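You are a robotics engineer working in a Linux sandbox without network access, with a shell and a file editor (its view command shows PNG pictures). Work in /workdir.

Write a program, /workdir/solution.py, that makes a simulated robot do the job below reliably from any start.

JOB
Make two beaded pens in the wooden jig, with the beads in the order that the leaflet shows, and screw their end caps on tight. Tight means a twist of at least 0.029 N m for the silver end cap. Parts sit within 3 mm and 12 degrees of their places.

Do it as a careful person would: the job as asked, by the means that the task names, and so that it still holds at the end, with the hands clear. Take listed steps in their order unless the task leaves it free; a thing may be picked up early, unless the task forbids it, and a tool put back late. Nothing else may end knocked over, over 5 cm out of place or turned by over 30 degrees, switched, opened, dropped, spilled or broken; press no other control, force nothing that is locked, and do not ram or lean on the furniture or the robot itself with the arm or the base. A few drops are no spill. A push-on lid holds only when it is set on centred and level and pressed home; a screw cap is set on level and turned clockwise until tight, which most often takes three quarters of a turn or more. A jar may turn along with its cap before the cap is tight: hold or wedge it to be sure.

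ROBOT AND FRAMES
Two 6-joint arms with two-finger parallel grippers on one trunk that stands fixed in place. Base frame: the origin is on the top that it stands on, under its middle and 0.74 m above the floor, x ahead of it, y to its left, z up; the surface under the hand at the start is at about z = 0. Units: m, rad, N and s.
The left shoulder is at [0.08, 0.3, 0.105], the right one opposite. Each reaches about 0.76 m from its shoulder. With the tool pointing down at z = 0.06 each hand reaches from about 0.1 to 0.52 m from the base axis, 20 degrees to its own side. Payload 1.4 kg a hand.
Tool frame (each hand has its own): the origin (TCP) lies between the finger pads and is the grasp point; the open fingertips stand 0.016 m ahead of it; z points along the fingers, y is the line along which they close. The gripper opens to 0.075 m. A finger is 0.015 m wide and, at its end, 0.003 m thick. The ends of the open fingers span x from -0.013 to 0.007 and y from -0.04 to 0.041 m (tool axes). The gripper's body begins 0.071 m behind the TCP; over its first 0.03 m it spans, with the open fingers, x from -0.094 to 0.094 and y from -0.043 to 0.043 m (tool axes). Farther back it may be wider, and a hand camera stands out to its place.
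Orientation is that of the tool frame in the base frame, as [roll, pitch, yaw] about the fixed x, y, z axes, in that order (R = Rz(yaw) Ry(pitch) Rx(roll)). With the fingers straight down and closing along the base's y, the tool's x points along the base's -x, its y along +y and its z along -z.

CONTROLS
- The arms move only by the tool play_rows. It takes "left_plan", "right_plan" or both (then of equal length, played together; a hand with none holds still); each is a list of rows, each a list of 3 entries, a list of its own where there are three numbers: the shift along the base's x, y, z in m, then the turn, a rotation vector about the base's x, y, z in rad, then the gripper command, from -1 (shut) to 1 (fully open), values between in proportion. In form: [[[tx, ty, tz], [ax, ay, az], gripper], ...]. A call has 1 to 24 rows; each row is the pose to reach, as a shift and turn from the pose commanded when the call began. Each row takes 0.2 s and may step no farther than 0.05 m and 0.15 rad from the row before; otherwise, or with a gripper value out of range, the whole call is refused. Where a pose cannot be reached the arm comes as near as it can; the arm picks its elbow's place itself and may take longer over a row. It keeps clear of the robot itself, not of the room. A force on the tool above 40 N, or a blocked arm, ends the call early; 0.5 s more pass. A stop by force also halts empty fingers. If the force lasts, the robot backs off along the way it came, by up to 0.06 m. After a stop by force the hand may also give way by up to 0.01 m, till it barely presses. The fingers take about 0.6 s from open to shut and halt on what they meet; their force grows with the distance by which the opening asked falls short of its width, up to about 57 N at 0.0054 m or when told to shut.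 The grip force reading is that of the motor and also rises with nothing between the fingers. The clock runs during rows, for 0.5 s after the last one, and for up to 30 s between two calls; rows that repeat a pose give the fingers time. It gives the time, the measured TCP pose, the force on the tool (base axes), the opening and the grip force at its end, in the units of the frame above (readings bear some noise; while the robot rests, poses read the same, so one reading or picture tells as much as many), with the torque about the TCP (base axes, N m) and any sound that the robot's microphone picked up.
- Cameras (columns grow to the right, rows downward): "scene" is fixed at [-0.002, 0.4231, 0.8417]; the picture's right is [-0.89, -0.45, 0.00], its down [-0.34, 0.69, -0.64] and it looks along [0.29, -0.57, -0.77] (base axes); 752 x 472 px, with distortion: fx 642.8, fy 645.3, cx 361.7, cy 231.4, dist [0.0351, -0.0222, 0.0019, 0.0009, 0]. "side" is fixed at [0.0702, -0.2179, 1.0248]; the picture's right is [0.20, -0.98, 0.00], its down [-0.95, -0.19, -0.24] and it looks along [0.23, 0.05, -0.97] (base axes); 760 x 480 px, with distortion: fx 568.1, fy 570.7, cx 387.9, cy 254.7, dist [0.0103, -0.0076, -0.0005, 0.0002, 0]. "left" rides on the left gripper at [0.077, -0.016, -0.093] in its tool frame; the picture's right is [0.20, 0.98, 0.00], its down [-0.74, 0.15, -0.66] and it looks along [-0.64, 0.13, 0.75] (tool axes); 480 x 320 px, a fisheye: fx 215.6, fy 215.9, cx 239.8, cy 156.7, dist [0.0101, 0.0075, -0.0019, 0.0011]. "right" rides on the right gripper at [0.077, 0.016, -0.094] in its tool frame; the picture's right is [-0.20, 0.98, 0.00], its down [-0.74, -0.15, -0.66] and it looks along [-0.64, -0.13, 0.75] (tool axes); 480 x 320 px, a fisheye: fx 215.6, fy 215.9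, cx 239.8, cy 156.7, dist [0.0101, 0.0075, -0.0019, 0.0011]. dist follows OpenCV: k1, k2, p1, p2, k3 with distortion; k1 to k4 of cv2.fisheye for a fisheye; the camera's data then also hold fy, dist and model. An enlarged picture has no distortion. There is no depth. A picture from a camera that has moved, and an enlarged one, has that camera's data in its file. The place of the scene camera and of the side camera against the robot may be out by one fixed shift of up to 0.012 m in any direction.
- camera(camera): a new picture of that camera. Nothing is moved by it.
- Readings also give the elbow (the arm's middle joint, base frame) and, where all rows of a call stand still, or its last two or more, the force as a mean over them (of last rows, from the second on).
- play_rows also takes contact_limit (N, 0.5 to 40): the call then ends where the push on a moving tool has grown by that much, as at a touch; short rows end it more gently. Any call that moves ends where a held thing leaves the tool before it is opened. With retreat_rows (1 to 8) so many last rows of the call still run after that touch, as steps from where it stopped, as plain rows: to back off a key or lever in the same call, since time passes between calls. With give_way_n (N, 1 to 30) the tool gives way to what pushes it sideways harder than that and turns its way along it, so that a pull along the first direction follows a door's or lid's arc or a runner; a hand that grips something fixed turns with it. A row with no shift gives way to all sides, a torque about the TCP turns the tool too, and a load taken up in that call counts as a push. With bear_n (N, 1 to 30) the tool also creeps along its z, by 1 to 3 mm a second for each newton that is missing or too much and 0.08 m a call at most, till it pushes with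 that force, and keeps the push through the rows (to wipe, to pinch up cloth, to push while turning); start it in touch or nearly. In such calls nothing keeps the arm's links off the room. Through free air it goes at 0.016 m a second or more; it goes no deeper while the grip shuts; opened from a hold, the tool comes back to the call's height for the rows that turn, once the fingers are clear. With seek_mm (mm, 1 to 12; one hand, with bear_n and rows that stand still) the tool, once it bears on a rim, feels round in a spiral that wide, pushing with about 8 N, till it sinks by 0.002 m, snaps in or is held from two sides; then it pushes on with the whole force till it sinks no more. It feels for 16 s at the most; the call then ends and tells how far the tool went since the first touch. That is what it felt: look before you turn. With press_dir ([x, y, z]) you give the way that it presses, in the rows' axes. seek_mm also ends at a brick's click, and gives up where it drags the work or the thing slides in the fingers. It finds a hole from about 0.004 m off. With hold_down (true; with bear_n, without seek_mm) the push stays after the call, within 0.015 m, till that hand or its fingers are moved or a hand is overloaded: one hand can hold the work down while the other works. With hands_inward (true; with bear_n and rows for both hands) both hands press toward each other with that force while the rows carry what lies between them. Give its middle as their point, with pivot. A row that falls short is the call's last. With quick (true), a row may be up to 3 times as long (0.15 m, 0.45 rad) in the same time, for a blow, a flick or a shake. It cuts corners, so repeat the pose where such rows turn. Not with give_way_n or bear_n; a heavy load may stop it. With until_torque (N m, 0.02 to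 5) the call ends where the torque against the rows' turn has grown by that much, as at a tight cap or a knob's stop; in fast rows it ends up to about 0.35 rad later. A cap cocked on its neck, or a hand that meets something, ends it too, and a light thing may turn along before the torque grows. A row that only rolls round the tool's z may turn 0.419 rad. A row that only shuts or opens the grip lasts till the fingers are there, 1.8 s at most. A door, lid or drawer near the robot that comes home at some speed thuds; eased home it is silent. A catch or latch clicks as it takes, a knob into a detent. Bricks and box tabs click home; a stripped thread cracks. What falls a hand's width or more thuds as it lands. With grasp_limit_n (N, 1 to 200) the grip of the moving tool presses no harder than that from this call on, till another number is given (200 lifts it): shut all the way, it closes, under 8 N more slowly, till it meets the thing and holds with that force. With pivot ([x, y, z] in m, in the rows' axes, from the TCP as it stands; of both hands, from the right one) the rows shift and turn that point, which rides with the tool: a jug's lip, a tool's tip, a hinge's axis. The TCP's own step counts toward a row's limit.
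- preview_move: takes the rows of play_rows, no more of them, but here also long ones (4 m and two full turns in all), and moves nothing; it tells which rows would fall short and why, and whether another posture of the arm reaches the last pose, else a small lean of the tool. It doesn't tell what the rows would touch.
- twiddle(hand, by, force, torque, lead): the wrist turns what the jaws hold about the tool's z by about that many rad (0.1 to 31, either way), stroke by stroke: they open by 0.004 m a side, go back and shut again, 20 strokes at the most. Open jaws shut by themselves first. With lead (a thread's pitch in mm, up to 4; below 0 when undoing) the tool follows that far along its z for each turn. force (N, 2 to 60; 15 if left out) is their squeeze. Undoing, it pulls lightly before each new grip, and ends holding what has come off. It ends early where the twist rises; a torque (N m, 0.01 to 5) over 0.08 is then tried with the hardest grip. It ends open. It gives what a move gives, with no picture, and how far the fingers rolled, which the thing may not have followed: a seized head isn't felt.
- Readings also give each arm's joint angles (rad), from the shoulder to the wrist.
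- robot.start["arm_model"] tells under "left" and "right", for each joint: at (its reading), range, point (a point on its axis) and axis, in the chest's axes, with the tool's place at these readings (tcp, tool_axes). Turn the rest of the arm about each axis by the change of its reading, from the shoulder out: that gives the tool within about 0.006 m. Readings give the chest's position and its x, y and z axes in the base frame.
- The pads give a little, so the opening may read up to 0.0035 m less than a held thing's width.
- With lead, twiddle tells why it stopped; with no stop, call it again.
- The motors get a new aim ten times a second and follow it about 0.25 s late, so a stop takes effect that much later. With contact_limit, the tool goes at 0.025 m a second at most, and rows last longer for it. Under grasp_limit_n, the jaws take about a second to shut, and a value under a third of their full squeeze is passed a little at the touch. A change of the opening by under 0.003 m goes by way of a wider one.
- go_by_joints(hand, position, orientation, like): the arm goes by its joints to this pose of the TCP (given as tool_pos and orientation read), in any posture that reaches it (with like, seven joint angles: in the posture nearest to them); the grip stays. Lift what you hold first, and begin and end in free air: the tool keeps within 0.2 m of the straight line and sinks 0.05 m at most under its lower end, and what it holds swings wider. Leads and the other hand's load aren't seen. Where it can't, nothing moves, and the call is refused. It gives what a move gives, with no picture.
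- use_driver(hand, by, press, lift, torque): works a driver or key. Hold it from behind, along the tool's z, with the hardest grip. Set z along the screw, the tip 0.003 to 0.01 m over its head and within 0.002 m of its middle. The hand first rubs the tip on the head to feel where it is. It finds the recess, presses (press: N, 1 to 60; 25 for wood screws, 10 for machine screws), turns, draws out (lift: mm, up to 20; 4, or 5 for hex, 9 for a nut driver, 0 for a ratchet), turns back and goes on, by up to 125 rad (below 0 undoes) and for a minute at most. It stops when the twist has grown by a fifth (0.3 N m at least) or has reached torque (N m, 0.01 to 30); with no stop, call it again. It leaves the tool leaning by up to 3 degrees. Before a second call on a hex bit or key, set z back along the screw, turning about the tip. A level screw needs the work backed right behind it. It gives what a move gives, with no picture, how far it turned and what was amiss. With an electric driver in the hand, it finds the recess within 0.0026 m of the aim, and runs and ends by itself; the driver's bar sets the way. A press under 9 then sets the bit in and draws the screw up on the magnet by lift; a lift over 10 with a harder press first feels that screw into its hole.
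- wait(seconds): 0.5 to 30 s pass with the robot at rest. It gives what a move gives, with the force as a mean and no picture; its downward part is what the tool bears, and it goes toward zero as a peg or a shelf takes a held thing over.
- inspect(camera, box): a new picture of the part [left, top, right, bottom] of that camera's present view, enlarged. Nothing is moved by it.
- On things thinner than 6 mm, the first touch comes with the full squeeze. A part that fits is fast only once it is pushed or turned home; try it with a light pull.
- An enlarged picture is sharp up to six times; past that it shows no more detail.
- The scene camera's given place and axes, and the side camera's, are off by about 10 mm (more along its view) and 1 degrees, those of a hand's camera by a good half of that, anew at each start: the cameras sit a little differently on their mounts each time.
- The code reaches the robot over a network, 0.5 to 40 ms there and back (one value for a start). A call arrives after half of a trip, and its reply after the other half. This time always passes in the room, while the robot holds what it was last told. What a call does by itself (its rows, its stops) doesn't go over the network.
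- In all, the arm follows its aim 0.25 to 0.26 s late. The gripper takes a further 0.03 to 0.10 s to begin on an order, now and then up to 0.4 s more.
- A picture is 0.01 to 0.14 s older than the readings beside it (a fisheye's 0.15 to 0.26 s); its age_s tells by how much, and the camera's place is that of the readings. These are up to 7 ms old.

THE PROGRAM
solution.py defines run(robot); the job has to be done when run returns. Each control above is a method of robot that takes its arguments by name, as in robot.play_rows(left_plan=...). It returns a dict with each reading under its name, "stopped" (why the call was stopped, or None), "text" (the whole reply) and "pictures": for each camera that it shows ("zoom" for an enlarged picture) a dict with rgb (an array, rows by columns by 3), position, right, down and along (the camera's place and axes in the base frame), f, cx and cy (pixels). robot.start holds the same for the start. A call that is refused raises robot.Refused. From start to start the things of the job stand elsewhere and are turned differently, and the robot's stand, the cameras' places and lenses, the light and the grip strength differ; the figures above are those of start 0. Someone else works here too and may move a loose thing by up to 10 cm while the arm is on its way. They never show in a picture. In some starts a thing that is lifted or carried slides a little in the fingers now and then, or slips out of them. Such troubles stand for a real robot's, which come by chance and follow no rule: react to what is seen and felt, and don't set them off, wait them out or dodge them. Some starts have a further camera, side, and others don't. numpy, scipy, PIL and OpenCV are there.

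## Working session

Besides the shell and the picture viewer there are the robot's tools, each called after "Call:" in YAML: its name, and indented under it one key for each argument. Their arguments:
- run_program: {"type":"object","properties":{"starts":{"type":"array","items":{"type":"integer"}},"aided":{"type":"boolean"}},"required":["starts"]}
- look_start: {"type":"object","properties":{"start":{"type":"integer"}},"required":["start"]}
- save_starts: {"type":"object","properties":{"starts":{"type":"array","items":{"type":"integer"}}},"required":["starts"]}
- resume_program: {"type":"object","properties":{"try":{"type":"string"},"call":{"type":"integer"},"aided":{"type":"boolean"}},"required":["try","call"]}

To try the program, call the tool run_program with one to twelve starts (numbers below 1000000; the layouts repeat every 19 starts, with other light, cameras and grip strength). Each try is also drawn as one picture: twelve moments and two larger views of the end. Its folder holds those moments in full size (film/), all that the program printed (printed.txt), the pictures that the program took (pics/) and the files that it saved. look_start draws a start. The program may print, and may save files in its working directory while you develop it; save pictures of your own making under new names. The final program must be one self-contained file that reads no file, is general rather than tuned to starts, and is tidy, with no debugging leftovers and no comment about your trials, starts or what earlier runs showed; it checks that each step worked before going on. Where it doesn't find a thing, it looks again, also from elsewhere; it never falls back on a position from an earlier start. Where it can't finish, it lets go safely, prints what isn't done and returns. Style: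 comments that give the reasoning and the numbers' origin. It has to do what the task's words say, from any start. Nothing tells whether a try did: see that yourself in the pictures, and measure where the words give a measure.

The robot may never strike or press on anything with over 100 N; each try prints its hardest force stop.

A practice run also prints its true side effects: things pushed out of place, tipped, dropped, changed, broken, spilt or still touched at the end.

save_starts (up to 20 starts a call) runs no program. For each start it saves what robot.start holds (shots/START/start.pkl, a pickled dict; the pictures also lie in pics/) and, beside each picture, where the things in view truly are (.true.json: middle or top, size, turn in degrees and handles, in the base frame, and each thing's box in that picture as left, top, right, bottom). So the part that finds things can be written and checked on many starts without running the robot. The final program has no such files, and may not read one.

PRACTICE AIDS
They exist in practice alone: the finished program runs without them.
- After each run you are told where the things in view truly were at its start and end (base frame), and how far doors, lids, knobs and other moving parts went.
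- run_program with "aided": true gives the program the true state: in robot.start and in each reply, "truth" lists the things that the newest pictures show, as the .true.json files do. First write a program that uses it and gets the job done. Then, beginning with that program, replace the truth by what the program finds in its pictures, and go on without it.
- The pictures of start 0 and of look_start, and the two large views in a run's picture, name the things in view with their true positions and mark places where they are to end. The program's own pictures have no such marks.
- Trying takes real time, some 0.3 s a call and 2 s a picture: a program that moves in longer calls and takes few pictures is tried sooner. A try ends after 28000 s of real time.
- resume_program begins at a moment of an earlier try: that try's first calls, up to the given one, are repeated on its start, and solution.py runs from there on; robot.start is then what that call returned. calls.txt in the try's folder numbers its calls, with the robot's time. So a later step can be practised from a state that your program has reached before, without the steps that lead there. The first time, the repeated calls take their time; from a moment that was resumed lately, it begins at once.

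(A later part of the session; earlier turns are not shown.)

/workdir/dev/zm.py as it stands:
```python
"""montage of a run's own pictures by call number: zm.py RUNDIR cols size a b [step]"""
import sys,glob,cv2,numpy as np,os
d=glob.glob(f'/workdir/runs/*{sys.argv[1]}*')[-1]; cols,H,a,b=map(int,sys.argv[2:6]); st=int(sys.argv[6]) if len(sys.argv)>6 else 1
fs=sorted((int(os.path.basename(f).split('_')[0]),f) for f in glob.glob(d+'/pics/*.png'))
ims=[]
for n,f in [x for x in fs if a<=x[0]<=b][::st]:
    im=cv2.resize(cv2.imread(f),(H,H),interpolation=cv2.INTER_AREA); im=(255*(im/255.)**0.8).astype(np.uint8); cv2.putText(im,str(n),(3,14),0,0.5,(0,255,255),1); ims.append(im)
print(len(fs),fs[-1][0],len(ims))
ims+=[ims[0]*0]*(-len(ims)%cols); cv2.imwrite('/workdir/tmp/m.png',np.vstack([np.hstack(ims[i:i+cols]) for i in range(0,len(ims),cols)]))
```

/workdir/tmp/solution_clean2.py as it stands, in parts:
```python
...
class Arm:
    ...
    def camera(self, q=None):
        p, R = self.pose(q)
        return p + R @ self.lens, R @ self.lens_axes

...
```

View /workdir/tmp/m.png

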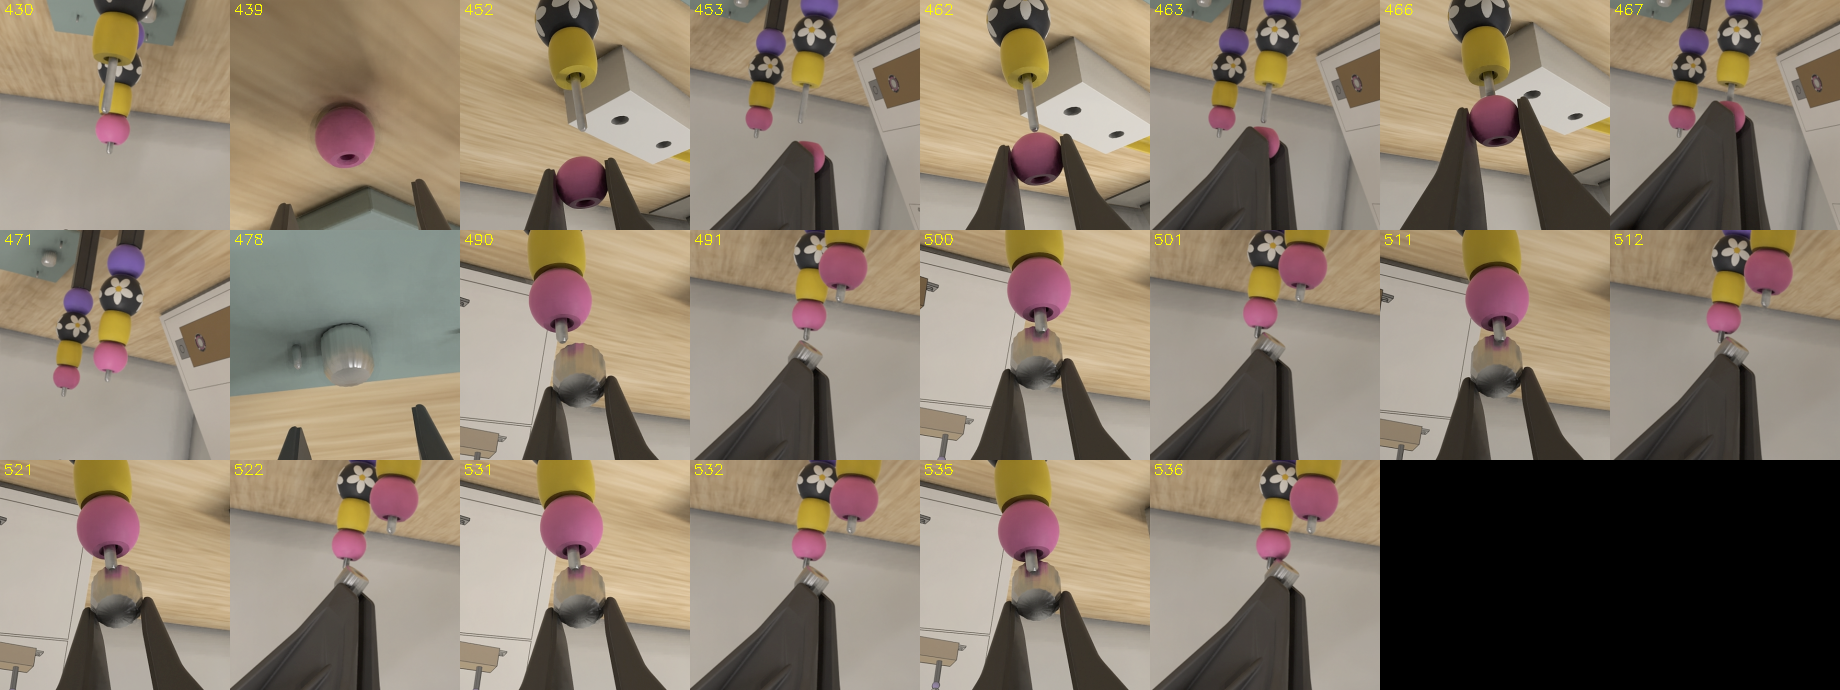

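```bash
cd /workdir && cat > solution.py <<'E'
def run(robot):
    r = robot.camera(camera="scene")
    for t in r.get("truth", []) if isinstance(r.get("truth"), list) else []:
        if "board" in t["name"] or "cap" in t["name"]:
            print(t["name"], t["centre"], t.get("yaw"), t.get("tilt"))
    robot.camera(camera="right")
    robot.camera(camera="side") if "side" in robot.start["pictures"] else None
    print(robot.start["text"][:900])
E
sed -n 432,448p runs/066_start307/calls.txt
```

```text
432 440.5 s preview_move
433 440.6 s preview_move
434 441.4 s preview_move
435 444.1 s play_rows
436 445.3 s play_rows
437 446.3 s wait
438 446.4 s inspect
439 447.4 s play_rows
440 448.6 s play_rows
441 454.1 s play_rows
442 455.7 s play_rows
443 458.5 s preview_move
444 460.6 s play_rows
445 460.7 s preview_move
446 461.6 s play_rows
447 462.6 s play_rows
448 463.6 s wait
```

Call:
resume_program:
  try: "066_start307"
  call: 440
  aided: true

```text
start 307: the program ran to its end; ended at 449 s after 2 calls; force stops 0; side effects: bead board is still touched; picture: runs/067_start307/film.png
truly, at the start (base frame, m): pen blank middle [0.518, 0.24, 0.082], turned -100.0 degrees; purple round bead middle [0.227, 0.063, 0.008], turned 23.0 degrees; black daisy bead middle [0.499, 0.109, 0.009], turned 173.0 degrees; yellow drum bead middle [0.232, -0.028, 0.007], turned 120.0 degrees; pink round bead middle [0.279, 0.051, 0.007], turned -20.0 degrees; pen blank middle [0.503, 0.17, 0.082], turned -100.0 degrees; purple round bead middle [0.246, -0.316, 0.008], turned -118.0 degrees; black daisy bead middle [0.35, -0.234, 0.019], turned -152.0 degrees; yellow drum bead middle [0.227, -0.202, 0.007], turned 8.0 degrees; pink round bead middle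 [0.517, 0.015, 0.007], turned -46.0 degrees; silver end cap middle [0.368, 0.271, 0.007], turned 124.0 degrees; silver end cap middle [0.386, -0.253, 0.017], turned -104.0 degrees; bearing cover middle [0.415, 0.35, 0.005], turned -87.0 degrees; bead board middle [0.358, -0.266, 0.008], turned -90.0 degrees; bearing cover middle [0.415, 0.41, 0.005], turned -93.0 degrees; pen blank rack middle [0.51, 0.205, 0.02], turned -100.0 degrees
truly, at the end (base frame, m): pen blank middle [0.374, 0.0, 0.082], turned -150.0 degrees; purple round bead middle [0.375, -0.081, 0.101], turned -14.0 degrees; black daisy bead middle [0.374, 0.001, 0.117], turned 73.0 degrees; yellow drum bead middle [0.373, 0.0, 0.133], turned 116.0 degrees; pink round bead middle [0.373, 0.0, 0.147], turned -29.0 degrees; pen blank middle [0.375, -0.08, 0.082], turned 150.0 degrees; purple round bead middle [0.374, 0.0, 0.101], turned -27.0 degrees; black daisy bead middle [0.374, -0.081, 0.117], turned -132.0 degrees; yellow drum bead middle [0.374, -0.081, 0.133], turned -38.0 degrees; pink round bead middle [0.375, -0.081, 0.147], turned -77.0 degrees; silver end cap middle [0.368, 0.271, 0.007], turned 124.0 degrees; silver end cap middle [0.386, -0.253, 0.017], turned -104.0 degrees; bead board middle [0.358, -0.266, 0.008], turned -90.0 degrees; bead board middle [0.355, 0.16, 0.008], turned -90.0 degrees; pen blank rack middle [0.508, 0.206, 0.02], turned -100.0 degrees; leaflet middle [0.645, -0.168, 0.133], turned -89.0 degrees
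silver end cap [0.368, 0.271, 0.007] 124.0 0
silver end cap [0.386, -0.253, 0.017] -104.0 0
bead board [0.358, -0.266, 0.008] -90.0 0
bead board [0.355, 0.16, 0.008] -90.0 0
time: 448.6
left_tool_pos: [0.3277, 0.1372, 0.1834]
left_orientation: [3.002, 0.712, 1.613]
left_contact_force: [-1.0, 0.3, -0.2]
left_torque: [0.0, 0.01, -0.02]
left_gripper_width: 0.0745
left_finger_force: 0.0
left_joint angles: [0.356, -0.173, 0.0, 1.833, 1.012, 0.998, -0.981]
left_elbow: [0.0342, 0.308, 0.3641]
right_tool_pos: [0.3827, -0.2524, 0.0284]
right_orientation: [3.108, 0.564, -2.991]
right_contact_force: [-0.3, -0.7, 5.6]
right_torque: [-0.03, 0.07, 0.03]
right_gripper_width: 0.0274
right_finger_force: 0.1
right_joint angles: [0.124, -0.038, 0.0, 2.318, 0.298, 1.524, -0.023]
right_elbow: [0.0726, -0.2979, 0.3705]
right joints allow a turn about the tool's z of: [2.094, -2.094]
chest position: [0.0, -0.0, 0.105]
chest axes: [[1.0, 0.0, 0.0001], [0.0, 1.0, 0.0], [-0.0001, 0.0, 1.0]]
```

Call:
resume_program:
  try: "066_start307"
  call: 442
  aided: true

```text
start 307: the program ran to its end; ended at 456 s after 2 calls; force stops 0; side effects: bead board is still touched; pen cap is still touched; picture: runs/068_start307/film.png
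truly, at the start (base frame, m): pen blank middle [0.518, 0.24, 0.082], turned -100.0 degrees; purple round bead middle [0.227, 0.063, 0.008], turned 23.0 degrees; black daisy bead middle [0.499, 0.109, 0.009], turned 173.0 degrees; yellow drum bead middle [0.232, -0.028, 0.007], turned 120.0 degrees; pink round bead middle [0.279, 0.051, 0.007], turned -20.0 degrees; pen blank middle [0.503, 0.17, 0.082], turned -100.0 degrees; purple round bead middle [0.246, -0.316, 0.008], turned -118.0 degrees; black daisy bead middle [0.35, -0.234, 0.019], turned -152.0 degrees; yellow drum bead middle [0.227, -0.202, 0.007], turned 8.0 degrees; pink round bead middle [0.517, 0.015, 0.007], turned -46.0 degrees; silver end cap middle [0.368, 0.271, 0.007], turned 124.0 degrees; silver end cap middle [0.386, -0.253, 0.017], turned -104.0 degrees; bearing cover middle [0.415, 0.35, 0.005], turned -87.0 degrees; bead board middle [0.358, -0.266, 0.008], turned -90.0 degrees; bearing cover middle [0.415, 0.41, 0.005], turned -93.0 degrees; pen blank rack middle [0.51, 0.205, 0.02], turned -100.0 degrees
truly, at the end (base frame, m): pen blank middle [0.374, 0.0, 0.082], turned -150.0 degrees; purple round bead middle [0.375, -0.081, 0.101], turned -14.0 degrees; black daisy bead middle [0.374, 0.001, 0.117], turned 73.0 degrees; yellow drum bead middle [0.373, 0.0, 0.133], turned 116.0 degrees; pink round bead middle [0.373, 0.0, 0.147], turned -29.0 degrees; pen blank middle [0.375, -0.08, 0.082], turned 150.0 degrees; purple round bead middle [0.374, 0.0, 0.101], turned -27.0 degrees; black daisy bead middle [0.374, -0.081, 0.117], turned -132.0 degrees; yellow drum bead middle [0.374, -0.081, 0.133], turned -38.0 degrees; pink round bead middle [0.375, -0.081, 0.147], turned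 -77.0 degrees; silver end cap middle [0.368, 0.271, 0.007], turned 124.0 degrees; silver end cap middle [0.379, -0.256, 0.058], turned -102.0 degrees; bead board middle [0.357, -0.262, 0.037], turned -88.0 degrees; bead board middle [0.355, 0.16, 0.008], turned -90.0 degrees; pen blank rack middle [0.508, 0.206, 0.02], turned -100.0 degrees; leaflet middle [0.645, -0.168, 0.133], turned -89.0 degrees
silver end cap [0.368, 0.271, 0.007] 124.0 0
silver end cap [0.379, -0.256, 0.058] -102.0 22
bead board [0.357, -0.262, 0.036] -88.0 28
bead board [0.355, 0.16, 0.008] -90.0 0
time: 455.7
left_tool_pos: [0.3278, 0.1371, 0.1834]
left_orientation: [3.002, 0.712, 1.613]
left_contact_force: [-0.9, 0.3, -0.2]
left_torque: [0.0, 0.01, -0.02]
left_gripper_width: 0.0745
left_finger_force: 0.0
left_joint angles: [0.356, -0.171, 0.0, 1.833, 1.012, 0.997, -0.981]
left_elbow: [0.0342, 0.308, 0.3641]
right_tool_pos: [0.3791, -0.255, 0.0719]
right_orientation: [3.117, 0.548, -2.991]
right_contact_force: [0.2, -0.1, -3.8]
right_torque: [-0.04, -0.06, 0.01]
right_gripper_width: 0.0137
right_finger_force: 13.8
right_joint angles: [0.122, -0.106, 0.0, 2.19, 0.511, 1.531, -0.024]
right_elbow: [0.0546, -0.2999, 0.3695]
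right joints allow a turn about the tool's z of: [2.094, -2.094]
chest position: [0.0, -0.0, 0.105]
chest axes: [[1.0, 0.0, 0.0], [0.0, 1.0, 0.0], [0.0, 0.0, 1.0]]
```

```bash
cd /workdir && cp tmp/solution_clean2.py solution.py; cat src/e_scene.py; cat src/h_survey.py
```

```text
# ---------------------------------------------------------------- the map of the table

CELL = 2 * MM
TABLE = np.dstack(np.meshgrid(np.arange(-0.04, 0.78, CELL), np.arange(-0.62, 0.62, CELL), indexing="ij"))
MIDDLE = TABLE[90:350, 150:530]         # where a jig and a rack can stand within reach of the hands
JIG_SIZE, JIG_PITCH = np.array([150, 50, 43]) * MM, 80 * MM
JIG_LUGS = np.array([194, 24, 6]) * MM   # by which it is screwed down
RACK_SIZE, RACK_PITCH = np.array([130, 60, 40]) * MM, 72 * MM
LEAFLET_SIZE = np.array([420, 193, 265]) * MM
LAYERS = ("bare", "board", "dark", "brown", "white", PURPLE, YELLOW, PINK)


def layers(view):
    """What each pixel of a wide picture may show, in the order of LAYERS."""
    tint = view.tint()
    red, blue, light = np.moveaxis(tint, -1, 0)
    table = bare(tint)
    return np.dstack([table, table & (red < -0.18), np.clip(-light - 0.5, 0, 1), (red - blue > -0.1) & (light > -1.3),
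                      (like(tint, GREY, 0.08) > 0.5) & (light > -0.5)]
                     + [np.clip(share_of(tint, kind.colour), 0, 1) for kind in LAYERS[5:]]).astype(np.float32)


def at_height(xy, height):
    return np.concatenate([xy, np.broadcast_to(np.asarray(height)[..., None], xy.shape[:-1] + (1,))], -1)


def overhead(views, xy, heights, screens=()):
    """Wide pictures laid over one another on level planes. What lies in a plane comes out sharp.

    Screens are the points of big things: pixels that show them tell nothing of what lies behind.
    """
    sums = np.zeros((len(heights),) + xy.shape[:2] + (len(LAYERS) + 1,), np.float32)
    for view in views:
        clear = view.arm.clear.copy()
        for points in screens:
            points = points[unit(points - view.eye) @ view.axes[:, 2] > 0]
            if len(points):
                cv2.fillConvexPoly(clear, hull(view.project(points)).astype(int), 0)
        image = np.dstack([layers(view), np.ones_like(clear)]) * clear[..., None]
        for total, height in zip(sums, heights):
            points = at_height(xy, height)
            pixels = view.project(points)
            total += view.sample(image, pixels) * (view.holds(pixels) / norm(points - view.eye) ** 3)[..., None]
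    return [dict(zip(LAYERS, np.moveaxis(total[..., :-1] / (total[..., -1:] + 1e-6), -1, 0)), seen=total[..., -1] > 1)
            for total in sums]


def around(layer, inner, outer):
    """The mean of a layer between two radii about each cell."""
    reach = int(outer / CELL)
    radius = np.hypot(*np.mgrid[-reach:reach + 1, -reach:reach + 1]) * CELL
    kernel = ((radius >= inner) & (radius <= outer)).astype(np.float32)
    return cv2.filter2D(layer.astype(np.float32), -1, kernel / kernel.sum())


def near(xy, clouds, distance):
    """The cells that lie within a distance of the clouds' footprints."""
    return np.isfinite(cKDTree(np.concatenate(clouds)[:, :2]).query(xy, distance_upper_bound=distance)[0])


def peaks(score, xy, least):
    """Scores and places of the highest points of a map, the best first."""
    tops = (score == ndimage.maximum_filter(score, 11)) & (score > least)
    order = np.argsort(-score[tops])
    return list(zip(score[tops][order], xy[tops][order]))


def best_pair(spots, pitch):
    pairs = [(min(a[0], b[0]), sorted([a[1], b[1]], key=lambda p: p[1]))
             for a, b in itertools.combinations(spots[:12], 2) if abs(norm(a[1] - b[1]) - pitch) < 7 * MM]
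    return max(pairs, key=lambda pair: pair[0])[1] if pairs else []


def find_holes(views):
    """The jig's holes: two dark spots in brown wood."""
    top, = overhead(views, MIDDLE, [JIG_SIZE[2]])
    score = around(top["dark"], 0, 4.5 * MM) - around(top["dark"], 9 * MM, 16 * MM)
    return best_pair(peaks(score * around(top["brown"], 9 * MM, 16 * MM) ** 2, MIDDLE, 0.2), JIG_PITCH)


def find_barrels(views, holes):
    """Upright black barrels: dark at all heights, with a white rack or one of these holes under them."""
    top, *above = overhead(views, MIDDLE, [RACK_SIZE[2], 0.05, 0.068, 0.085])
    dark = np.min([layer["dark"] for layer in above], 0)
    score = around(dark, 0, 4.5 * MM) - around(dark, 12 * MM, 20 * MM)
    stands = (around(top["white"], 12 * MM, 24 * MM) > 0.3) | near(MIDDLE, [holes], 8 * MM)
    return peaks(score * stands, MIDDLE, 0.3)


def likelihood(jig):
    """The job's things are laid out about the jig; farther off lie those of other jobs."""
    return np.clip(2.2 - 3.4 * norm(TABLE - jig[:2]), 0.3, 1)


def find_bars(views, jig, screens):
    """Middles and directions of what may be fallen barrels, the likeliest first.

    They show as dark bars with nothing dark round them, on the table, a board, the jig or the rack, or in between.
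    """
    heights, yaws = np.array([7, 17, 28, 39, 49]) * MM, np.arange(36) * np.pi / 36
    cells, darks, scores = np.dstack(np.mgrid[-30:31, -30:31]) * CELL, overhead(views, TABLE, heights, screens), []
    for yaw in yaws:
        beyond = (np.abs(cells @ turn(UP * yaw)[:2, :2]) - [(BARREL_TOP - SHOULDER) / 2, BARREL]).max(-1)
        inside, rim = beyond < -2 * MM, (beyond > 4 * MM) & (beyond < 12 * MM)
        scores += [cv2.filter2D(maps["dark"], -1, inside / inside.sum() - 2 * rim / rim.sum()) for maps in darks]
    yaw, height = np.divmod(np.argmax(scores, 0), len(heights))
    score = np.max(scores, 0) * likelihood(jig) * (TABLE[..., 0] > 0.04)      # behind that, the robot shows
    bars = peaks(score, np.dstack([TABLE, heights[height], yaws[yaw]]), 0.2)
    return [(bar[:3], heading(bar[3])) for _, bar in bars]


def find_parts(low, high, jig, blocks):
    """Likely places of each kind, the likeliest first, from the maps for parts on the table and on boards."""
    on_board = around(low["board"], 16 * MM, 24 * MM) > 0.45
    likely = likelihood(jig) * np.where(near(TABLE, blocks, 12 * MM), 0.6, 1)     # the edges of blocks look dull
    found = {}
    for kind in BEADS + (CAP,):
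        scores = []
        for maps in (low, high):
            odd = (1 - maps["bare"]) * maps["seen"]
            dull = odd * np.clip(1 - 2 * np.max([maps[k] for k in LAYERS[5:]], 0), 0, 1)
            layer = maps[kind] if kind.colour else np.minimum(dull, 2.5 * maps["dark"]) if kind is DAISY else dull
            rim = kind.radius + 2 * MM, kind.radius + 7 * MM
            score = around(layer, 0, 0.75 * kind.radius) - 2 * around(layer, *rim)
            if not kind.colour:
                # Much that is grey or black is a piece of something bigger.
                bulk = ndimage.grey_opening(odd, 4)
                score -= 0.25 * cv2.dilate(bulk, (np.abs(np.hypot(*np.mgrid[-9:10, -9:10]) - 8.5) < 1).astype(np.uint8))
            scores.append(score * (around(maps["bare"], *rim) > 0.4))
        found[kind] = [spot for _, spot in peaks(np.where(on_board, scores[1], scores[0]) * likely, TABLE, 0.12)]
    return found


def block(foot, yaw, size, step=4 * MM, ridge=False):
    """Points over the faces of a box that stands on the table, or of a tent with a ridge along its length."""
    x, y, z = np.meshgrid(*[np.linspace(-1, 1, int(length / step) + 2) for length in size])
    shell = np.max([np.abs(x), np.abs(y), z], 0) == 1
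    x, y, z = x[shell], y[shell], (z[shell] + 1) / 2
    return level(foot) + (np.c_[x / 2, y / 2 * (1 - ridge * z), z] * size) @ turn(UP * yaw).T


def find_leaflet(views, jig):
    """The leaflet's points. Its foot is a straight edge of known length behind the jig, with table before it."""
    xy = TABLE[::2, ::2]
    table = overhead(views, xy, [0.0])[0]["bare"]
    middle = int(LEAFLET_SIZE[0] / 4 / CELL) + 10
    kernel = np.zeros((2 * middle + 1,) * 2, np.float32)
    kernel[middle - 4:middle, 10:-10], kernel[middle:middle + 4, 10:-10] = 1, -1
    kernel[middle:middle + 15, 5:10] = kernel[middle:middle + 15, -10:-5] = 1
    kernel[middle:middle + 15, 10:15] = kernel[middle:middle + 15, -15:-10] = -1
    behind = (np.abs(xy[..., 0] - jig[0] - 0.17) < 0.13) & (np.abs(xy[..., 1] - jig[1]) < 0.35)
    tried = []
    for degrees in range(-30, 31):
        turned = cv2.warpAffine(kernel, cv2.getRotationMatrix2D((middle, middle), degrees, 1), kernel.shape)
        score = cv2.filter2D(table, -1, turned, borderType=cv2.BORDER_CONSTANT) * behind
        tried.append((score.max(), np.radians(degrees), *xy.reshape(-1, 2)[score.argmax()]))
    _, yaw, x, y = max(tried)
    return block([x, y, 0] + heading(yaw) * LEAFLET_SIZE[1] / 2, yaw + np.pi / 2, LEAFLET_SIZE, 8 * MM, ridge=True)


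def find_clutter(views, low, known, screens):
    """Points on all else that stands on the table. A column ends where the table is seen through it."""
    xy, heights = TABLE[::2, ::2], np.r_[0.008:0.05:0.008, 0.06:0.13:0.015]
    points = [at_height(xy[ndimage.binary_opening(low["board"][::2, ::2] > 0.5)], BOARD_TOP)]
    solid = ndimage.binary_opening(low["seen"] & (low["bare"] < 0.25), np.ones((3, 3)))[::2, ::2]
    solid &= ~near(xy, known, 15 * MM)
    depth = ndimage.distance_transform_edt(solid) * 2 * CELL
    for height, maps in zip(heights, overhead(views, xy, heights, screens)):
        # With no table behind it to tell its height, a thing is taken to be twice as high as it is wide.
        layer = solid & (maps["bare"] < 0.25) & (ndimage.maximum_filter(depth, 9) > height / 4)
        points.append(at_height(xy[solid & ~ndimage.binary_erosion(layer)], height))
        solid = layer
    walls = ndimage.binary_opening(solid, np.ones((15, 15)), border_value=1) & (xy[..., 0] > 0.45)
    points += [at_height(xy[walls & ~ndimage.binary_erosion(walls)], height) for height in np.r_[0.13:0.3:0.015]]
    return np.concatenate(points + [at_height(xy[solid], heights[-1])])


# ---------------------------------------------------------------- the survey

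# High postures that sweep the table between the arms, with the wrist rolled both ways to calibrate it.
SURVEY = np.array([(0, -0.45, 1.9, 1.48, 1.57, 0), (0.05, -0.25, 1.7, 1.48, 1.57, 1.0),
                   (0, -0.05, 1.5, 1.47, 1.57, 0), (0.25, 0, 1.47, 1.48, 1.6, -1.4),
                   (0.3, 0.05, 1.2, 1.45, 1.57, 0), (0.75, 0.15, 1.3, 1.48, 1.85, 1.4),
                   (0.85, 0.1, 1.32, 1.45, 1.57, 0), (0.7, 0.1, 1.37, 1.48, 1.5, -1.6),
                   (1.2, -0.45, 1.9, 1.48, 1.57, -0.3), (0.6, -0.3, 1.75, 1.48, 1.57, 0)])
SWEEP = list(zip(SURVEY, SURVEY[::-1]))       # one arm is out while the other is in


class Scene:
    """Where everything is, as far as the hand cameras have seen it."""

    def __init__(self, rig):
        self.rig, self.space, self.calibration = rig, Space(rig), Calibration(rig)
        self.holes, self.yaw = [], None     # the jig's two holes, and the heading of its long side
        self.pens = [None, None]            # what stands in them
        self.rack, self.blanks, self.parts = None, [], []
        self.rejected = []                  # parts that a near look did not bear out
        self.floors = None                  # for each cell of the map, the height of what a part there rests on
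        self.variations = itertools.cycle([(0, 0), (-0.15, 0.4), (0.15, -0.4)])
        self.stale = False                  # whether something is not where the map has it

    def update(self):
        self.space.things = [thing for thing in [self.rack] + self.blanks + self.parts + self.pens if thing]

    def pens_at(self, point):
        return [pen for pen in self.pens if pen and norm(level(pen.point - point)) < 0.02]

    def next_hole(self, arm):
        """The free hole that is farthest from an arm, so that it need not reach past the first pen later."""
        free = [index for index in (0, 1) if not self.pens[index]]
        return max(free, key=lambda index: norm(self.holes[index] - arm.chain.base))

    def next_pen(self):
        return min(self.pens, key=lambda pen: len(pen.parts))

    def first_survey(self):
        """Sweep the table, calibrate the arms by the coloured beads and the fingertips, and map it."""
        rig, arms = self.rig, self.rig.arms
        rig.play({arm: [np.r_[arm.q[0], SURVEY[2, 1:]]] for arm in arms})
        for arm in arms:
            arm.anchor()
        fingers = self.picture_fingers(OPEN / 4, [(-1, 1)]) + self.picture_fingers(OPEN, [(-1,), (1,)])
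        views = []
        for postures in SWEEP:
            rig.play({arm: [q] for arm, q in zip(arms, postures)})
            views += [arm.look() for arm in arms]
        for arm in arms:
            own = [view for view in views if view.arm is arm]
            arm.wood = wood_colour(own)
            table = ndimage.binary_opening(np.any([bare(view.tint()) for view in own], 0), np.ones((5, 5)))
            arm.clear = ndimage.binary_erosion(table, np.ones((5, 5))).astype(np.float32)
        self.calibrate(views, fingers)
        holes = find_holes(views)
        if not holes:
            raise Trouble("the jig is not to be seen")
        self.holes, self.yaw = [np.r_[hole, JIG_SIZE[2]] for hole in holes], bearing(holes[1] - holes[0])
        self.chart(views)

    def picture_fingers(self, width, groups):
        """Pairs of a picture and the side of a fingertip in it.

        The dark fingers ride with the camera, so the brighter of two pictures rids them of dark things behind.
        """
        pictures = {}
        for q in SURVEY[[1, 0]]:
            for arm in self.rig.arms:
                arm.set_jaws(width)
            self.rig.play({arm: [q] * 2 for arm in self.rig.arms})
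            for arm, sides in itertools.product(self.rig.arms, groups):
                p, R = arm.pose()
                view = arm.zoom(p + R @ [4 * MM, np.mean(sides) * width / 2, 10 * MM], 0.02)
                view.rgb = np.maximum(view.rgb, pictures.get((arm, sides), view).rgb)
                pictures[arm, sides] = view
        return [(view, side) for (_, sides), view in pictures.items() for side in sides]

    def calibrate(self, views, fingers):
        """At first the rays to one bead scatter by centimetres, so grouping and fitting take turns, ever stricter."""
        sightings = {kind: bead_sightings(views, kind) for kind in BEADS if kind.colour}
        marks = []
        for radius, slack in ((0.04, 8), (0.015, 3), (0.008, 1), (0.008, 1)):
            fits = [fingertip(view, side, 25 if marks else 140) for view, side in fingers]
            self.calibration.tips = [
                (on_finger(PAD_CORNER, side, view.width), Sighting(view, view.direction(fit.pixel), 0.001))
                for (view, side), fit in zip(fingers, fits) if fit.share > 0.4]
            earlier, marks = marks, [part for kind in sightings for part in gather(kind, sightings[kind], radius)[:2]]
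            if len(marks) < 3:
                raise Trouble("too few beads are in sight to calibrate the arms")
            for part in marks * (slack == 1):
                height = min(earlier, key=lambda old: norm(old.centre - part.centre)).centre[2]
                part.floor = BOARD_TOP * (height - part.kind.height / 2 > BOARD_TOP / 2)
            self.calibration.solve(marks, slack)
            for view in views + [view for view, _ in fingers]:
                view.place()

    def survey_again(self):
        """Sweep the table once more, round what now stands in the jig, and each time from other places."""
        views, (swing, roll) = [], next(self.variations)
        for arm in self.rig.arms:
            arm.set_jaws(OPEN)
            self.space.travel(self.rig.other(arm), TUCKED)
            for q in SURVEY[::-1] + [swing, 0, 0, 0, 0, roll]:
                if self.space.room(arm, q, beside=TUCKED)[0][0] > 0.02:
                    self.space.travel(arm, q)
                    views.append(arm.look())
        self.chart(views)

    def chart(self, views):
        """Map all that is loose from a sweep's pictures."""
        jig, pens = np.mean(self.holes, 0), [pen for pen in self.pens if pen]
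        leaflet = find_leaflet(views, jig)
        jig_points = np.r_[block(jig, self.yaw, JIG_SIZE), block(jig, self.yaw, JIG_LUGS)]
        self.find_blanks(views)
        blocks = [jig_points] + [thing.points() for thing in pens + self.blanks + [self.rack] if thing]
        screens = [leaflet[leaflet[:, 2] > 0.015][::7]] + blocks
        low, high = overhead(views, TABLE, [7 * MM, 17 * MM], screens)      # the middles of parts on table and board
        self.floors = BOARD_TOP * (around(low["board"], 12 * MM, 22 * MM) > 0.5)
        for cloud in [block(jig, self.yaw, JIG_SIZE)] + ([self.rack.points()] if self.rack else []):
            self.floors[ndimage.binary_erosion(near(TABLE, [cloud], 4 * MM), iterations=4)] = cloud[:, 2].max()
        if len(pens + self.blanks) < 2:
            upright = [pen.points() for pen in pens + self.blanks]
            bars = [Pen(UP, 0).lay(*bar) for bar in find_bars(views, jig, screens[:1] + upright)]
            bars = [bar for bar in bars if all(norm(bar.centre - other.centre) > 0.03 for other in self.rejected)]
            self.blanks += bars[:2 - len(pens + self.blanks)]
            blocks += [bar.points() for bar in self.blanks if bar.lies]
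        self.parts = []
        for kind, spots in find_parts(low, high, jig, blocks).items():
            if kind.colour:
                spots = [part.centre[:2] for part in gather(kind, bead_sightings(views, kind, pens), 8 * MM)] + spots
            self.add_parts(kind, spots, 2 - sum(kind in pen.parts for pen in pens))
        known = [leaflet] + blocks + [[part.centre] for part in self.parts]
        self.space.fix(leaflet, jig_points, find_clutter(views, low, known, screens))
        self.stale = False
        self.update()
        log("chart", *[f"{p.kind.name[:3]}{p.centre[0]*1000:.0f},{p.centre[1]*1000:.0f}" for p in self.parts], *[b.point for b in self.blanks])

    def add_parts(self, kind, spots, wanted):
        """Take the first few of some likely places that are neither another part's nor known to be false."""
        for spot in spots:
            taken = self.parts + [part for part in self.rejected if part.kind is kind]
            if wanted and all(norm(spot - part.centre[:2]) > 13 * MM for part in taken):
                self.parts.append(Part(kind, np.r_[spot, self.floor(spot) + kind.height / 2]))
                wanted -= 1

    def find_blanks(self, views):
        """The blanks that stand upright, in the rack or in a hole of the jig that is thought to be free."""
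        free = [hole for hole, pen in zip(self.holes, self.pens) if not pen]
        barrels = [(score, spot) for score, spot in (find_barrels(views, free) if free else [])
                   if not self.pens_at(np.r_[spot, 0])]
        pair = best_pair(barrels, RACK_PITCH)
        if pair:
            self.rack = Rack(np.r_[np.mean(pair, 0), 0], bearing(pair[1] - pair[0]))
        spots = pair or [spot for _, spot in barrels[:1]]
        self.blanks = [Pen(np.r_[spot, SEAT], self.yaw) for spot in spots[:len(free)]]
        for blank in self.blanks:
            if self.rack and norm(level(self.holes - blank.point)).min() > 0.02:
                blank.axes = turn(UP * self.rack.yaw)

    def floor(self, point):
        cell = np.clip(np.round((point[:2] - TABLE[0, 0]) / CELL).astype(int), 0, np.array(self.floors.shape) - 1)
        return self.floors[tuple(cell)]


def bead_sightings(views, kind, pens=()):
    """The beads of a colour in wide pictures, but for those on the pens."""
    return [Sighting(view, view.direction(pixel), 0.0012) for view in views for pixel in coloured_beads(view, kind)
            if all(norm(view.project(pen.points()) - pixel).min() > 8 for pen in pens)]
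```

```bash
cd /workdir && cat src/f_space.py src/g_things.py
```

```text
# ---------------------------------------------------------------- keeping clear

# Balls that fill the hand: x, y, z and radius in the tool's axes; a finger's y counts outward from its pad.
FINGER_BALLS = np.array([(4, 1.5, 13, 3), (-2, 1.5, 13, 3), (3, 3, 4, 4.5), (-8, 2.5, 5, 4), (1, 5, -8, 7),
                         (-15, 3, -5, 6), (-3, 8, -23, 12), (-26, 6, -22, 11), (-8, 18, -45, 21), (-45, 8, -46, 16),
                         (-80, 10, -60, 16)]) * MM
HAND_BALLS = np.array([(-14, 24, -84, 28), (-14, -24, -84, 28), (-76, 24, -84, 28), (-76, -24, -84, 28),
                       (-44, 0, -115, 40), (-44, 0, -150, 40), (20, 8, -128, 17), (50, 12, -118, 17),
                       (80, 16, -97, 24)]) * MM
# Balls along the links: the shares of the shoulder, the elbow and the wrist's first two joints in each centre.
LINK_BALLS = np.array([(0.4, 0.6, 0, 0, 0.05), (0, 1, 0, 0, 0.075), (0, 0.75, 0.25, 0, 0.07), (0, 0.5, 0.5, 0, 0.06),
                       (0, 0.25, 0.75, 0, 0.055), (0, 0, 1, 0, 0.05), (0, 0, 0.5, 0.5, 0.048), (0, 0, 0, 1, 0.048)])
TRUNK = np.concatenate([ring(0.055 if z < 0.1 else 0.03, z, 24) for z in np.arange(0.01, 0.7, 0.012)])
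# The robot keeps its hands out of the box round each arm's foot, and off the shoulder that turns on it.
FOOT = np.concatenate([block(np.zeros(3), 0, np.array([0.07, 0.2, 0.062]))]
                      + [ring(0.07, z) for z in (0.075, 0.09, 0.105)])
LEVERS = np.array([0.5, 0.5, 0.4, 0.3, 0.2, 0.12])      # about how far each joint is from the fingertips
APART = 0.024       # the robot stops an arm this far from the other one
TUCKED = np.array([0, -0.5, 1.8, 1.4, 1.57, 0])     # the hand high and near its own shoulder


def balls(arm, q, width=None):
    """The balls that fill an arm: centres for a stack of postures, and radii.

    The hand is taken as it is, with its load, or else empty and open to the given width.
    """
    p, R, places, _ = arm.model.forward(arm.true(np.reshape(q, (-1, 6))))
    load = [arm.grip.balls()] if arm.grip and width is None else []
    width = width or max(arm.width, (arm.jaws + 1) / 2 * OPEN)
    fingers = [np.c_[on_finger(FINGER_BALLS[:, :3], side, width), FINGER_BALLS[:, 3]] for side in (-1, 1)]
    own = np.concatenate(fingers + [HAND_BALLS * [1, np.sign(arm.lens[1]), 1, 1]] + load)
    return (np.concatenate([p[:, None] + own[:, :3] @ R.swapaxes(1, 2), LINK_BALLS[:, :4] @ places[:, 1:5]], 1),
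            np.r_[own[:, 3], LINK_BALLS[:, 4]])


def gaps_between(centres, others, radii):
    """How far each centre is from the nearest of some balls."""
    squares = (centres ** 2).sum(-1)[..., None] - 2 * centres @ others.T + (others ** 2).sum(-1)
    return (np.sqrt(np.maximum(squares, 0)) - radii).min(-1)


class Space:
    """What the arms have to keep clear of, as clouds of points, and the ways round it."""

    def __init__(self, rig):
        self.rig = rig
        self.things = []        # loose things, each with its points()
        self.fix()

    def fix(self, *clouds):
        self.fixed = cKDTree(np.concatenate([TRUNK, *[arm.chain.base + FOOT for arm in self.rig.arms], *clouds]))

    def gaps(self, centres, spare=()):
        loose = [thing.points() for thing in self.things if thing not in spare]
        trees = [self.fixed] + ([cKDTree(np.concatenate(loose))] if loose else [])
        return np.min([centres[..., 2]] + [tree.query(centres, distance_upper_bound=0.12)[0] for tree in trees], 0)

    def room(self, arm, q, width=None, spare=(), beside=None, wish=8 * MM):
        """For a stack of postures, the least gap and a cost that grows as gaps fall short of the wish.

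        `beside` is the other arm's posture. Big balls wish for more, as the arm's errors grow with the lever.
        """
        centres, radii = balls(arm, q, width)
        gaps = self.gaps(centres, spare)
        if beside is not None:
            others, sizes = balls(self.rig.other(arm), beside)
            gaps = np.minimum(gaps, gaps_between(centres, others[0], sizes + APART))
        gaps -= radii
        return gaps.min(1), (np.maximum(1 - gaps / np.maximum(wish, np.minimum(radii, 25 * MM)), 0) ** 2).sum(1)

    def route(self, arm, goal):
        """Postures on the way to the goal: the cheapest chain of straight joint moves over some high places."""
        ends = np.array([arm.q, goal])
        beside = self.rig.other(arm).q
        allowed = min(4 * MM, self.room(arm, ends, beside=beside)[0].min() - 2 * MM)

        def rate(legs):
            paths = [np.linspace(a, b, 3 + int(np.abs(b - a) @ LEVERS / 0.025)) for a, b in legs]
            gap, cost = self.room(arm, np.concatenate(paths), beside=beside, wish=30 * MM)
            cuts = np.cumsum([0] + [len(path) for path in paths[:-1]])
            return np.minimum.reduceat(gap, cuts), np.add.reduceat(1 + cost, cuts)

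        if rate([ends])[0][0] > 25 * MM:
            return [goal]
        nodes = list(ends) + [np.r_[swing, TUCKED[1:]] for swing in (arm.q[0], goal[0], 0.0)]
        for q in ends:
            p, R = arm.pose(q)
            inward = unit(level(arm.chain.base - p))
            offsets = np.array([0.05 * UP, 0.13 * UP, 0.22 * UP, 0.1 * UP + 0.08 * inward, 0.2 * UP + 0.14 * inward,
                                -0.08 * R[:, 2]])
            nodes += list(arm.postures(p + offsets, [R] * len(offsets), q)[0])
        pairs = list(itertools.combinations(range(len(nodes)), 2))
        gap, cost = rate([(nodes[i], nodes[j]) for i, j in pairs])
        table = np.zeros((len(nodes),) * 2)
        table[tuple(np.transpose(pairs))] = cost * (gap > allowed)
        length, previous = shortest_path(table, directed=False, indices=1, return_predecessors=True)
        if np.isinf(length[0]):
            return None
        chain = [previous[0]]
        while chain[-1] != 1:
            chain.append(previous[chain[-1]])
        return [nodes[i] for i in chain]

    def travel(self, arm, goal, *beyond, others_yield=True):
        """Take the arm to a posture from which it can go on to those beyond. If need be the other arm makes way."""
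        other = self.rig.other(arm)
        for attempt in range(3):
            (centres, radii), (others, sizes) = balls(arm, np.array([goal, *beyond])), balls(other, other.q)
            free = not others_yield or (gaps_between(centres, others[0], sizes) - radii).min() > APART + 8 * MM
            way = self.route(arm, goal) if free else None
            if way is not None and arm.may_go(way + list(beyond)):
                # A pause at each corner keeps the lagging arm from cutting it.
                if not arm.follow([q for q in way[:-1] for _ in range(2)] + way[-1:]):
                    return
            elif others_yield:
                self.travel(other, TUCKED, others_yield=False)
                others_yield = False
            elif np.abs(arm.q - TUCKED).max() > 0.1 and goal is not TUCKED and attempt < 2:
                self.travel(arm, TUCKED, others_yield=False)
        arm.barred.append(goal)
        raise Trouble(f"the {arm.side} arm finds no free way")


# ---------------------------------------------------------------- the things of the job

class Pen:
    """A blank, by its point and its axes (x toward a corner of the barrel), and the parts on its rod."""

    kind = None

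    def __init__(self, point, yaw):
        self.point, self.axes = point, turn(UP * yaw)
        self.parts = []
        self.balked = None                      # the arm that failed to put the next part on
        self.tries, self.tight = 0, False       # how the screwing of its cap has gone

    @property
    def lies(self):
        return self.axes[2, 2] < 0.95

    @property
    def centre(self):
        return self.along(BARREL_MIDDLE)

    def lay(self, middle, axis):
        """Have it lie on one of its flats, with the middle of its barrel at a place."""
        self.point, self.axes = middle - axis * BARREL_MIDDLE, frame_about(axis, np.cross(axis, UP))
        return self

    def along(self, length):
        return self.point + self.axes[:, 2] * length

    def filled(self):
        """How far from the point the free length of the rod begins."""
        return BARREL_TOP + sum(kind.height for kind in self.parts)

    def seat(self, kind):
        """How far from the point the middle of a part belongs."""
        base = CAP_SEAT if kind is CAP else BARREL_TOP + sum(bead.height for bead in BEADS[:BEADS.index(kind)])
        return base + kind.height / 2

    def barrel(self, view, place, length, low, ends):
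        """The outline of the barrel from `low` up, were the point at this length along it in the given place."""
        return barrel_outline(view, place - self.axes[:, 2] * length, self.axes, low, BARREL_TOP, ends)

    def outline(self, view, kind, tip):
        """The outline of a part on the pen, or with None of the barrel's top, were the rod's tip at this place."""
        if kind is None:
            return self.barrel(view, tip, PEN_LENGTH, BARREL_TOP - 0.02, (False, True))
        axis = self.axes[:, 2]
        return part_outline(view, kind, tip - axis * (PEN_LENGTH - self.seat(kind)), axis, mouth=False)

    def seen_with(self, tip):
        """A pen leans by up to 2 degrees about its point."""
        self.axes = frame_about(tip - self.point, self.axes[:, 0])
        self.point[2] = np.clip(tip[2] - PEN_LENGTH, SEAT - 3 * MM, SEAT + 3 * MM)

    def points(self):
        rings = [ring(BARREL if z < BARREL_TOP else DAISY.radius if z < self.filled() + 2 * MM else 3 * MM, z, 8)
                 for z in np.arange(0, max(PEN_LENGTH, self.filled()) + 2 * MM, 4 * MM)]
        return self.point + np.concatenate(rings) @ self.axes.T


class Rack:
    """The loose block that the blanks come in; their corners point along it."""

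    def __init__(self, middle, yaw):
        self.yaw, self.cloud = yaw, block(middle, yaw, RACK_SIZE)

    def points(self):
        return self.cloud


class Grip:
    """A thing in a hand: its lowest point and its axes, both in the tool's axes."""

    def __init__(self, arm, kind, point, axes, tries):
        p, R = arm.pose()
        self.arm, self.kind, self.point, self.axes = arm, kind, R.T @ (point - p), R.T @ axes
        self.width = arm.width
        self.tries = tries      # how often it may yet be taken to its place as it is held

    def place(self):
        p, R = self.arm.pose()
        return p + R @ self.point, R @ self.axes

    def seen_at(self, point):
        p, R = self.arm.pose()
        self.point = R.T @ (point - p)

    def balls(self):
        rows = [(self.kind.height / 2, self.kind.radius)] if self.kind else \
            [(z, BARREL if z < BARREL_TOP else 4 * MM) for z in np.arange(6 * MM, PEN_LENGTH, 12 * MM)]
        return np.array([[*(self.point + self.axes[:, 2] * z), radius] for z, radius in rows])

    def covers(self, view):
        """What the fingers hide of it: from the side the near one does, their own camera looks between them."""
        p, R = self.arm.pose()
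        side = (view.eye - p) @ R[:, 1]
        return finger_covers(view, p, R, self.arm.width, [np.sign(side)] * int(abs(side) > self.arm.width / 2))


# ---------------------------------------------------------------- near looks

def barrel_outline(view, point, axes, low, high, ends=(False, False)):
    """The outline of a barrel between two distances from the blank's point."""
    return shaft_outline(view, *(point + ring(BARREL, z, 6) @ axes.T for z in (low, high)), ends)


def rod_outline(view, top, axis, length):
    axes = frame_about(axis)
    return shaft_outline(view, *(top + ring(ROD, z, 24) @ axes.T for z in (-length, -ROD)))


def pad_point(attitudes, height, radius=0.0):
    """The point between the pads that lies at this height when the fingertips, shut on a radius, touch the table."""
    x, y, z = np.moveaxis(-attitudes[..., 2, :], -1, 0)
    overhang = np.maximum(6 * MM * x, -5.5 * MM * x) + np.abs(y) * (radius + 2.5 * MM)
    depth = (height - overhang) / z
    # Less than 3 mm of the tips would hardly hold, so there the point moves toward their lower corner.
    aside = np.clip(np.maximum(3 * MM - depth, 0) * z * x / (x * x + 0.01), -4 * MM, 4 * MM)
    return np.stack([MM + aside, 0 * x, 15.5 * MM - depth - aside * x / z], -1)


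def hole_outline(view, centre, yaw):
    return trace(hull(view.project(centre + ring(HOLE, 0, 6) @ turn(UP * yaw).T)), step=2.0)


def pixels_for(view, point, length):
    return view.focal[0] * length / norm(point - view.eye)


def range_by_size(view, outline_at, guess, reach, grow, **options):
    """Place a thing from one picture: its direction by its outline's shift, its distance by the outline's size."""
    for reach, grow in ((pixels_for(view, guess, reach), grow), (5, 0.04)):
        fit = view.edges.fit(outline_at(guess), view.project(guess), reach, grow, **options)
        guess = view.eye + view.ray(fit.pixel) * norm(guess - view.eye) / fit.scale
    return guess, fit.share


def spot_part(view, kind, centre, axis, reach):
    """The place of a part along its line of sight, as far off as was thought, and the share of its outline."""
    fit = view.edges.fit(part_outline(view, kind, centre, axis, mouth=False), view.project(centre),
                         pixels_for(view, centre, reach), 0.05)
    return view.eye + view.ray(fit.pixel) * norm(centre - view.eye), fit.share


def cap_on_pen(view, guess):
    """Where a cap on a pen is and, to about 0.3 mm, how high above the pink bead; None if they are not seen.

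    The bead's size tells the distance. Of the cap only the top and the sides count, as its mouth is in shadow.
    """
    rise = (CAP.height + PINK.height) / 2

    def bead_outline(at):
        return outside(part_outline(view, PINK, at, mouth=False), [hull(view.project(at + rise * UP + CAP.body))])

    bead, share = range_by_size(view.only(PINK.colour), bead_outline, guess - (rise + MM) * UP, 0.012, 0.08, dark=True)
    cap = bead + (rise + MM) * UP
    outline, upward = part_outline(view, CAP, cap), unit(view.project(cap) - view.project(bead))
    fit = view.edges.fit(outline[outline[:, 2:] @ upward > -0.3], view.project(cap), pixels_for(view, cap, 2.5 * MM))
    ray = view.ray(fit.pixel)
    cap = view.eye + ray * norm(level(bead - view.eye)) / norm(level(ray))
    log("capfit", share, fit.share, cap - guess, (cap[2] - bead[2] - rise) * 1000)
    return (cap, cap[2] - bead[2] - rise) if share > 0.5 and fit.share > 0.35 else None


def shows_on(view, pen, kind):
    """Whether a part is seen in its place on a pen, on top of what belongs under it."""
    tip, under = pen.along(PEN_LENGTH), UNDER[kind]
    outline = np.r_[pen.outline(view, kind, tip), pen.outline(view, under, tip)]
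    centre = pen.along(pen.seat(kind))
    pixel = view.edges.fit(outline, view.project(centre), pixels_for(view, centre, 8 * MM), 0.03).pixel
    seen, share = spot_part(view, kind, view.eye + view.ray(pixel) * norm(centre - view.eye), UP, 1.5 * MM)
    log("on", share, seen - centre, has_colour(view, kind, seen))
    return share > 0.45 and has_colour(view, kind, seen)


def bore_shows(view, kind, centre, axis):
    """Above zero if a bead's bore shows where this axis puts it, below if not; zero if no end faces the camera.

    The mouth of a bore is at least 40 % darker than the face round it.
    """
    facing = unit(view.eye - centre) @ axis
    if kind is CAP or abs(facing) < 0.3:
        return 0.0
    axes, top = frame_about(axis * np.sign(facing)), kind.height / 2
    mouth, face = (view.sample(view.logs[..., 2], view.project(centre + points @ axes.T))
                   for points in (ring(1.0 * MM, top - 0.6 * MM, 16), ring(3.9 * MM, top, 24)))
    return np.clip(np.percentile(face, 20) - mouth.mean() - 0.25, -0.25, 0.5)


def likely_axis(sightings, kind):
    """The axis of a part, from which of its ways of lying best explains the (view, centre) pairs."""
    leans = (75, 90, 107, 180) if kind is CAP else (45, 60, 75, 90)
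    axes = [UP] + [turn(heading(yaw) * np.radians(lean)) @ UP
                   for lean in leans for yaw in np.arange(1 if lean == 180 else 24) * np.pi / 12]
    scores = np.zeros(len(axes))
    for (view, centre), (i, axis) in itertools.product(sightings, enumerate(axes)):
        seen, share = spot_part(view, kind, centre, axis, 3 * MM)
        scores[i] += share + 0.5 * bore_shows(view, kind, seen, axis)
    log("axis", scores[0] / (scores[1:].max() + 1e-9), axes[scores[1:].argmax() + 1])
    scores[0] *= 1.04       # of so many wrong outlines one fits well by chance
    return axes[scores.argmax()]


def has_colour(view, kind, centre):
    """Whether a part shows the colour of its kind."""
    spots = np.concatenate([ring(r * kind.radius, 0, 24) for r in (0.3, 0.55, 0.7, 0.8)]) @ view.axes.T
    tint = view.sample(view.tint(), view.project(centre + spots))
    if kind.colour:
        return np.median(share_of(tint, kind.colour)) > 0.55
    gaudy = max(np.median(share_of(tint, other.colour)) for other in BEADS if other.colour)
    return gaudy < 0.55 and (np.mean(tint[:, 2] < -0.9) > 0.25) == (kind is DAISY)


class Track:
    """A point of a thing, followed through the pictures of both hands.

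    The two cameras disagree by some millimetres, but alike for two things that are close together,
    so the gap between two tracked points is true to a fraction of a millimetre.
    """

    def __init__(self, outline, rise=0.2, **options):
        self.outline, self.options, self.rise = outline, options, rise
        self.strays, self.fits = {}, []

    def find(self, views, guess, reach):
        """Across each view the outline tells the place far better than along the upright, which counts by `rise`."""
        rows, rays, self.fits = [], [], []
        for view in views:
            expected = guess + self.strays.get(view.arm, 0)
            self.fits.append(view.edges.fit(self.outline(view, expected), view.project(expected),
                                            pixels_for(view, guess, reach), **self.options))
            rays.append(view.ray(self.fits[-1].pixel))
            across = unit(np.cross(rays[-1], UP))
            rows += [(normal, normal @ view.eye) for normal in (across, self.rise * np.cross(across, rays[-1]))]
        point = np.linalg.lstsq(*map(np.array, zip(*rows)), rcond=None)[0]
        for view, ray in zip(views, rays):
            self.strays[view.arm] = view.eye + ray * (ray @ (point - view.eye)) - point
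        return point

    @property
    def share(self):
        return min(fit.share for fit in self.fits)

    def axis(self, views, point, axis):
        """The thing's long axis, from how its outline had to be turned in each view."""
        normals = []
        for view, fit in zip(views, self.fits):
            run = np.diff(view.project([point, point + 0.02 * axis]), axis=0)[0] @ [1, 1j] * np.exp(1j * fit.turn)
            normals.append(np.cross(view.ray(fit.pixel), view.ray(fit.pixel + [run.real, run.imag])))
        found = np.linalg.svd(unit(normals))[2][-1]
        return found * np.sign(found @ axis)
```

```bash
cd /workdir && cat > dev/fl.py <<'E'
"""first film frame blended with the last, for runs: things that moved show double. fl.py cols width GLOB..."""
import sys,glob,cv2,numpy as np
cols,W=int(sys.argv[1]),int(sys.argv[2]); ims=[]
for g in sys.argv[3:]:
  for d in sorted(glob.glob('/workdir/runs/'+g)):
    fs=sorted(glob.glob(d+'/film/*.png'))
    if len(fs)<3: continue
    a,b=cv2.imread(fs[0]).astype(np.float32),cv2.imread(fs[-1]).astype(np.float32)
    im=(255*((a+b)/510)**0.8).astype(np.uint8)
    im=cv2.resize(im,(W,W*im.shape[0]//im.shape[1]),interpolation=cv2.INTER_AREA)
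    cv2.putText(im,d.split('/')[-1],(3,14),0,0.5,(0,255,255),1); ims.append(im)
ims+=[ims[0]*0]*(-len(ims)%cols); cv2.imwrite('/workdir/tmp/m.png',np.vstack([np.hstack(ims[i:i+cols]) for i in range(0,len(ims),cols)]))
E
python3 dev/fl.py 4 480 '066_*' '065_*' '064_*'
```

```text
(no output)
```

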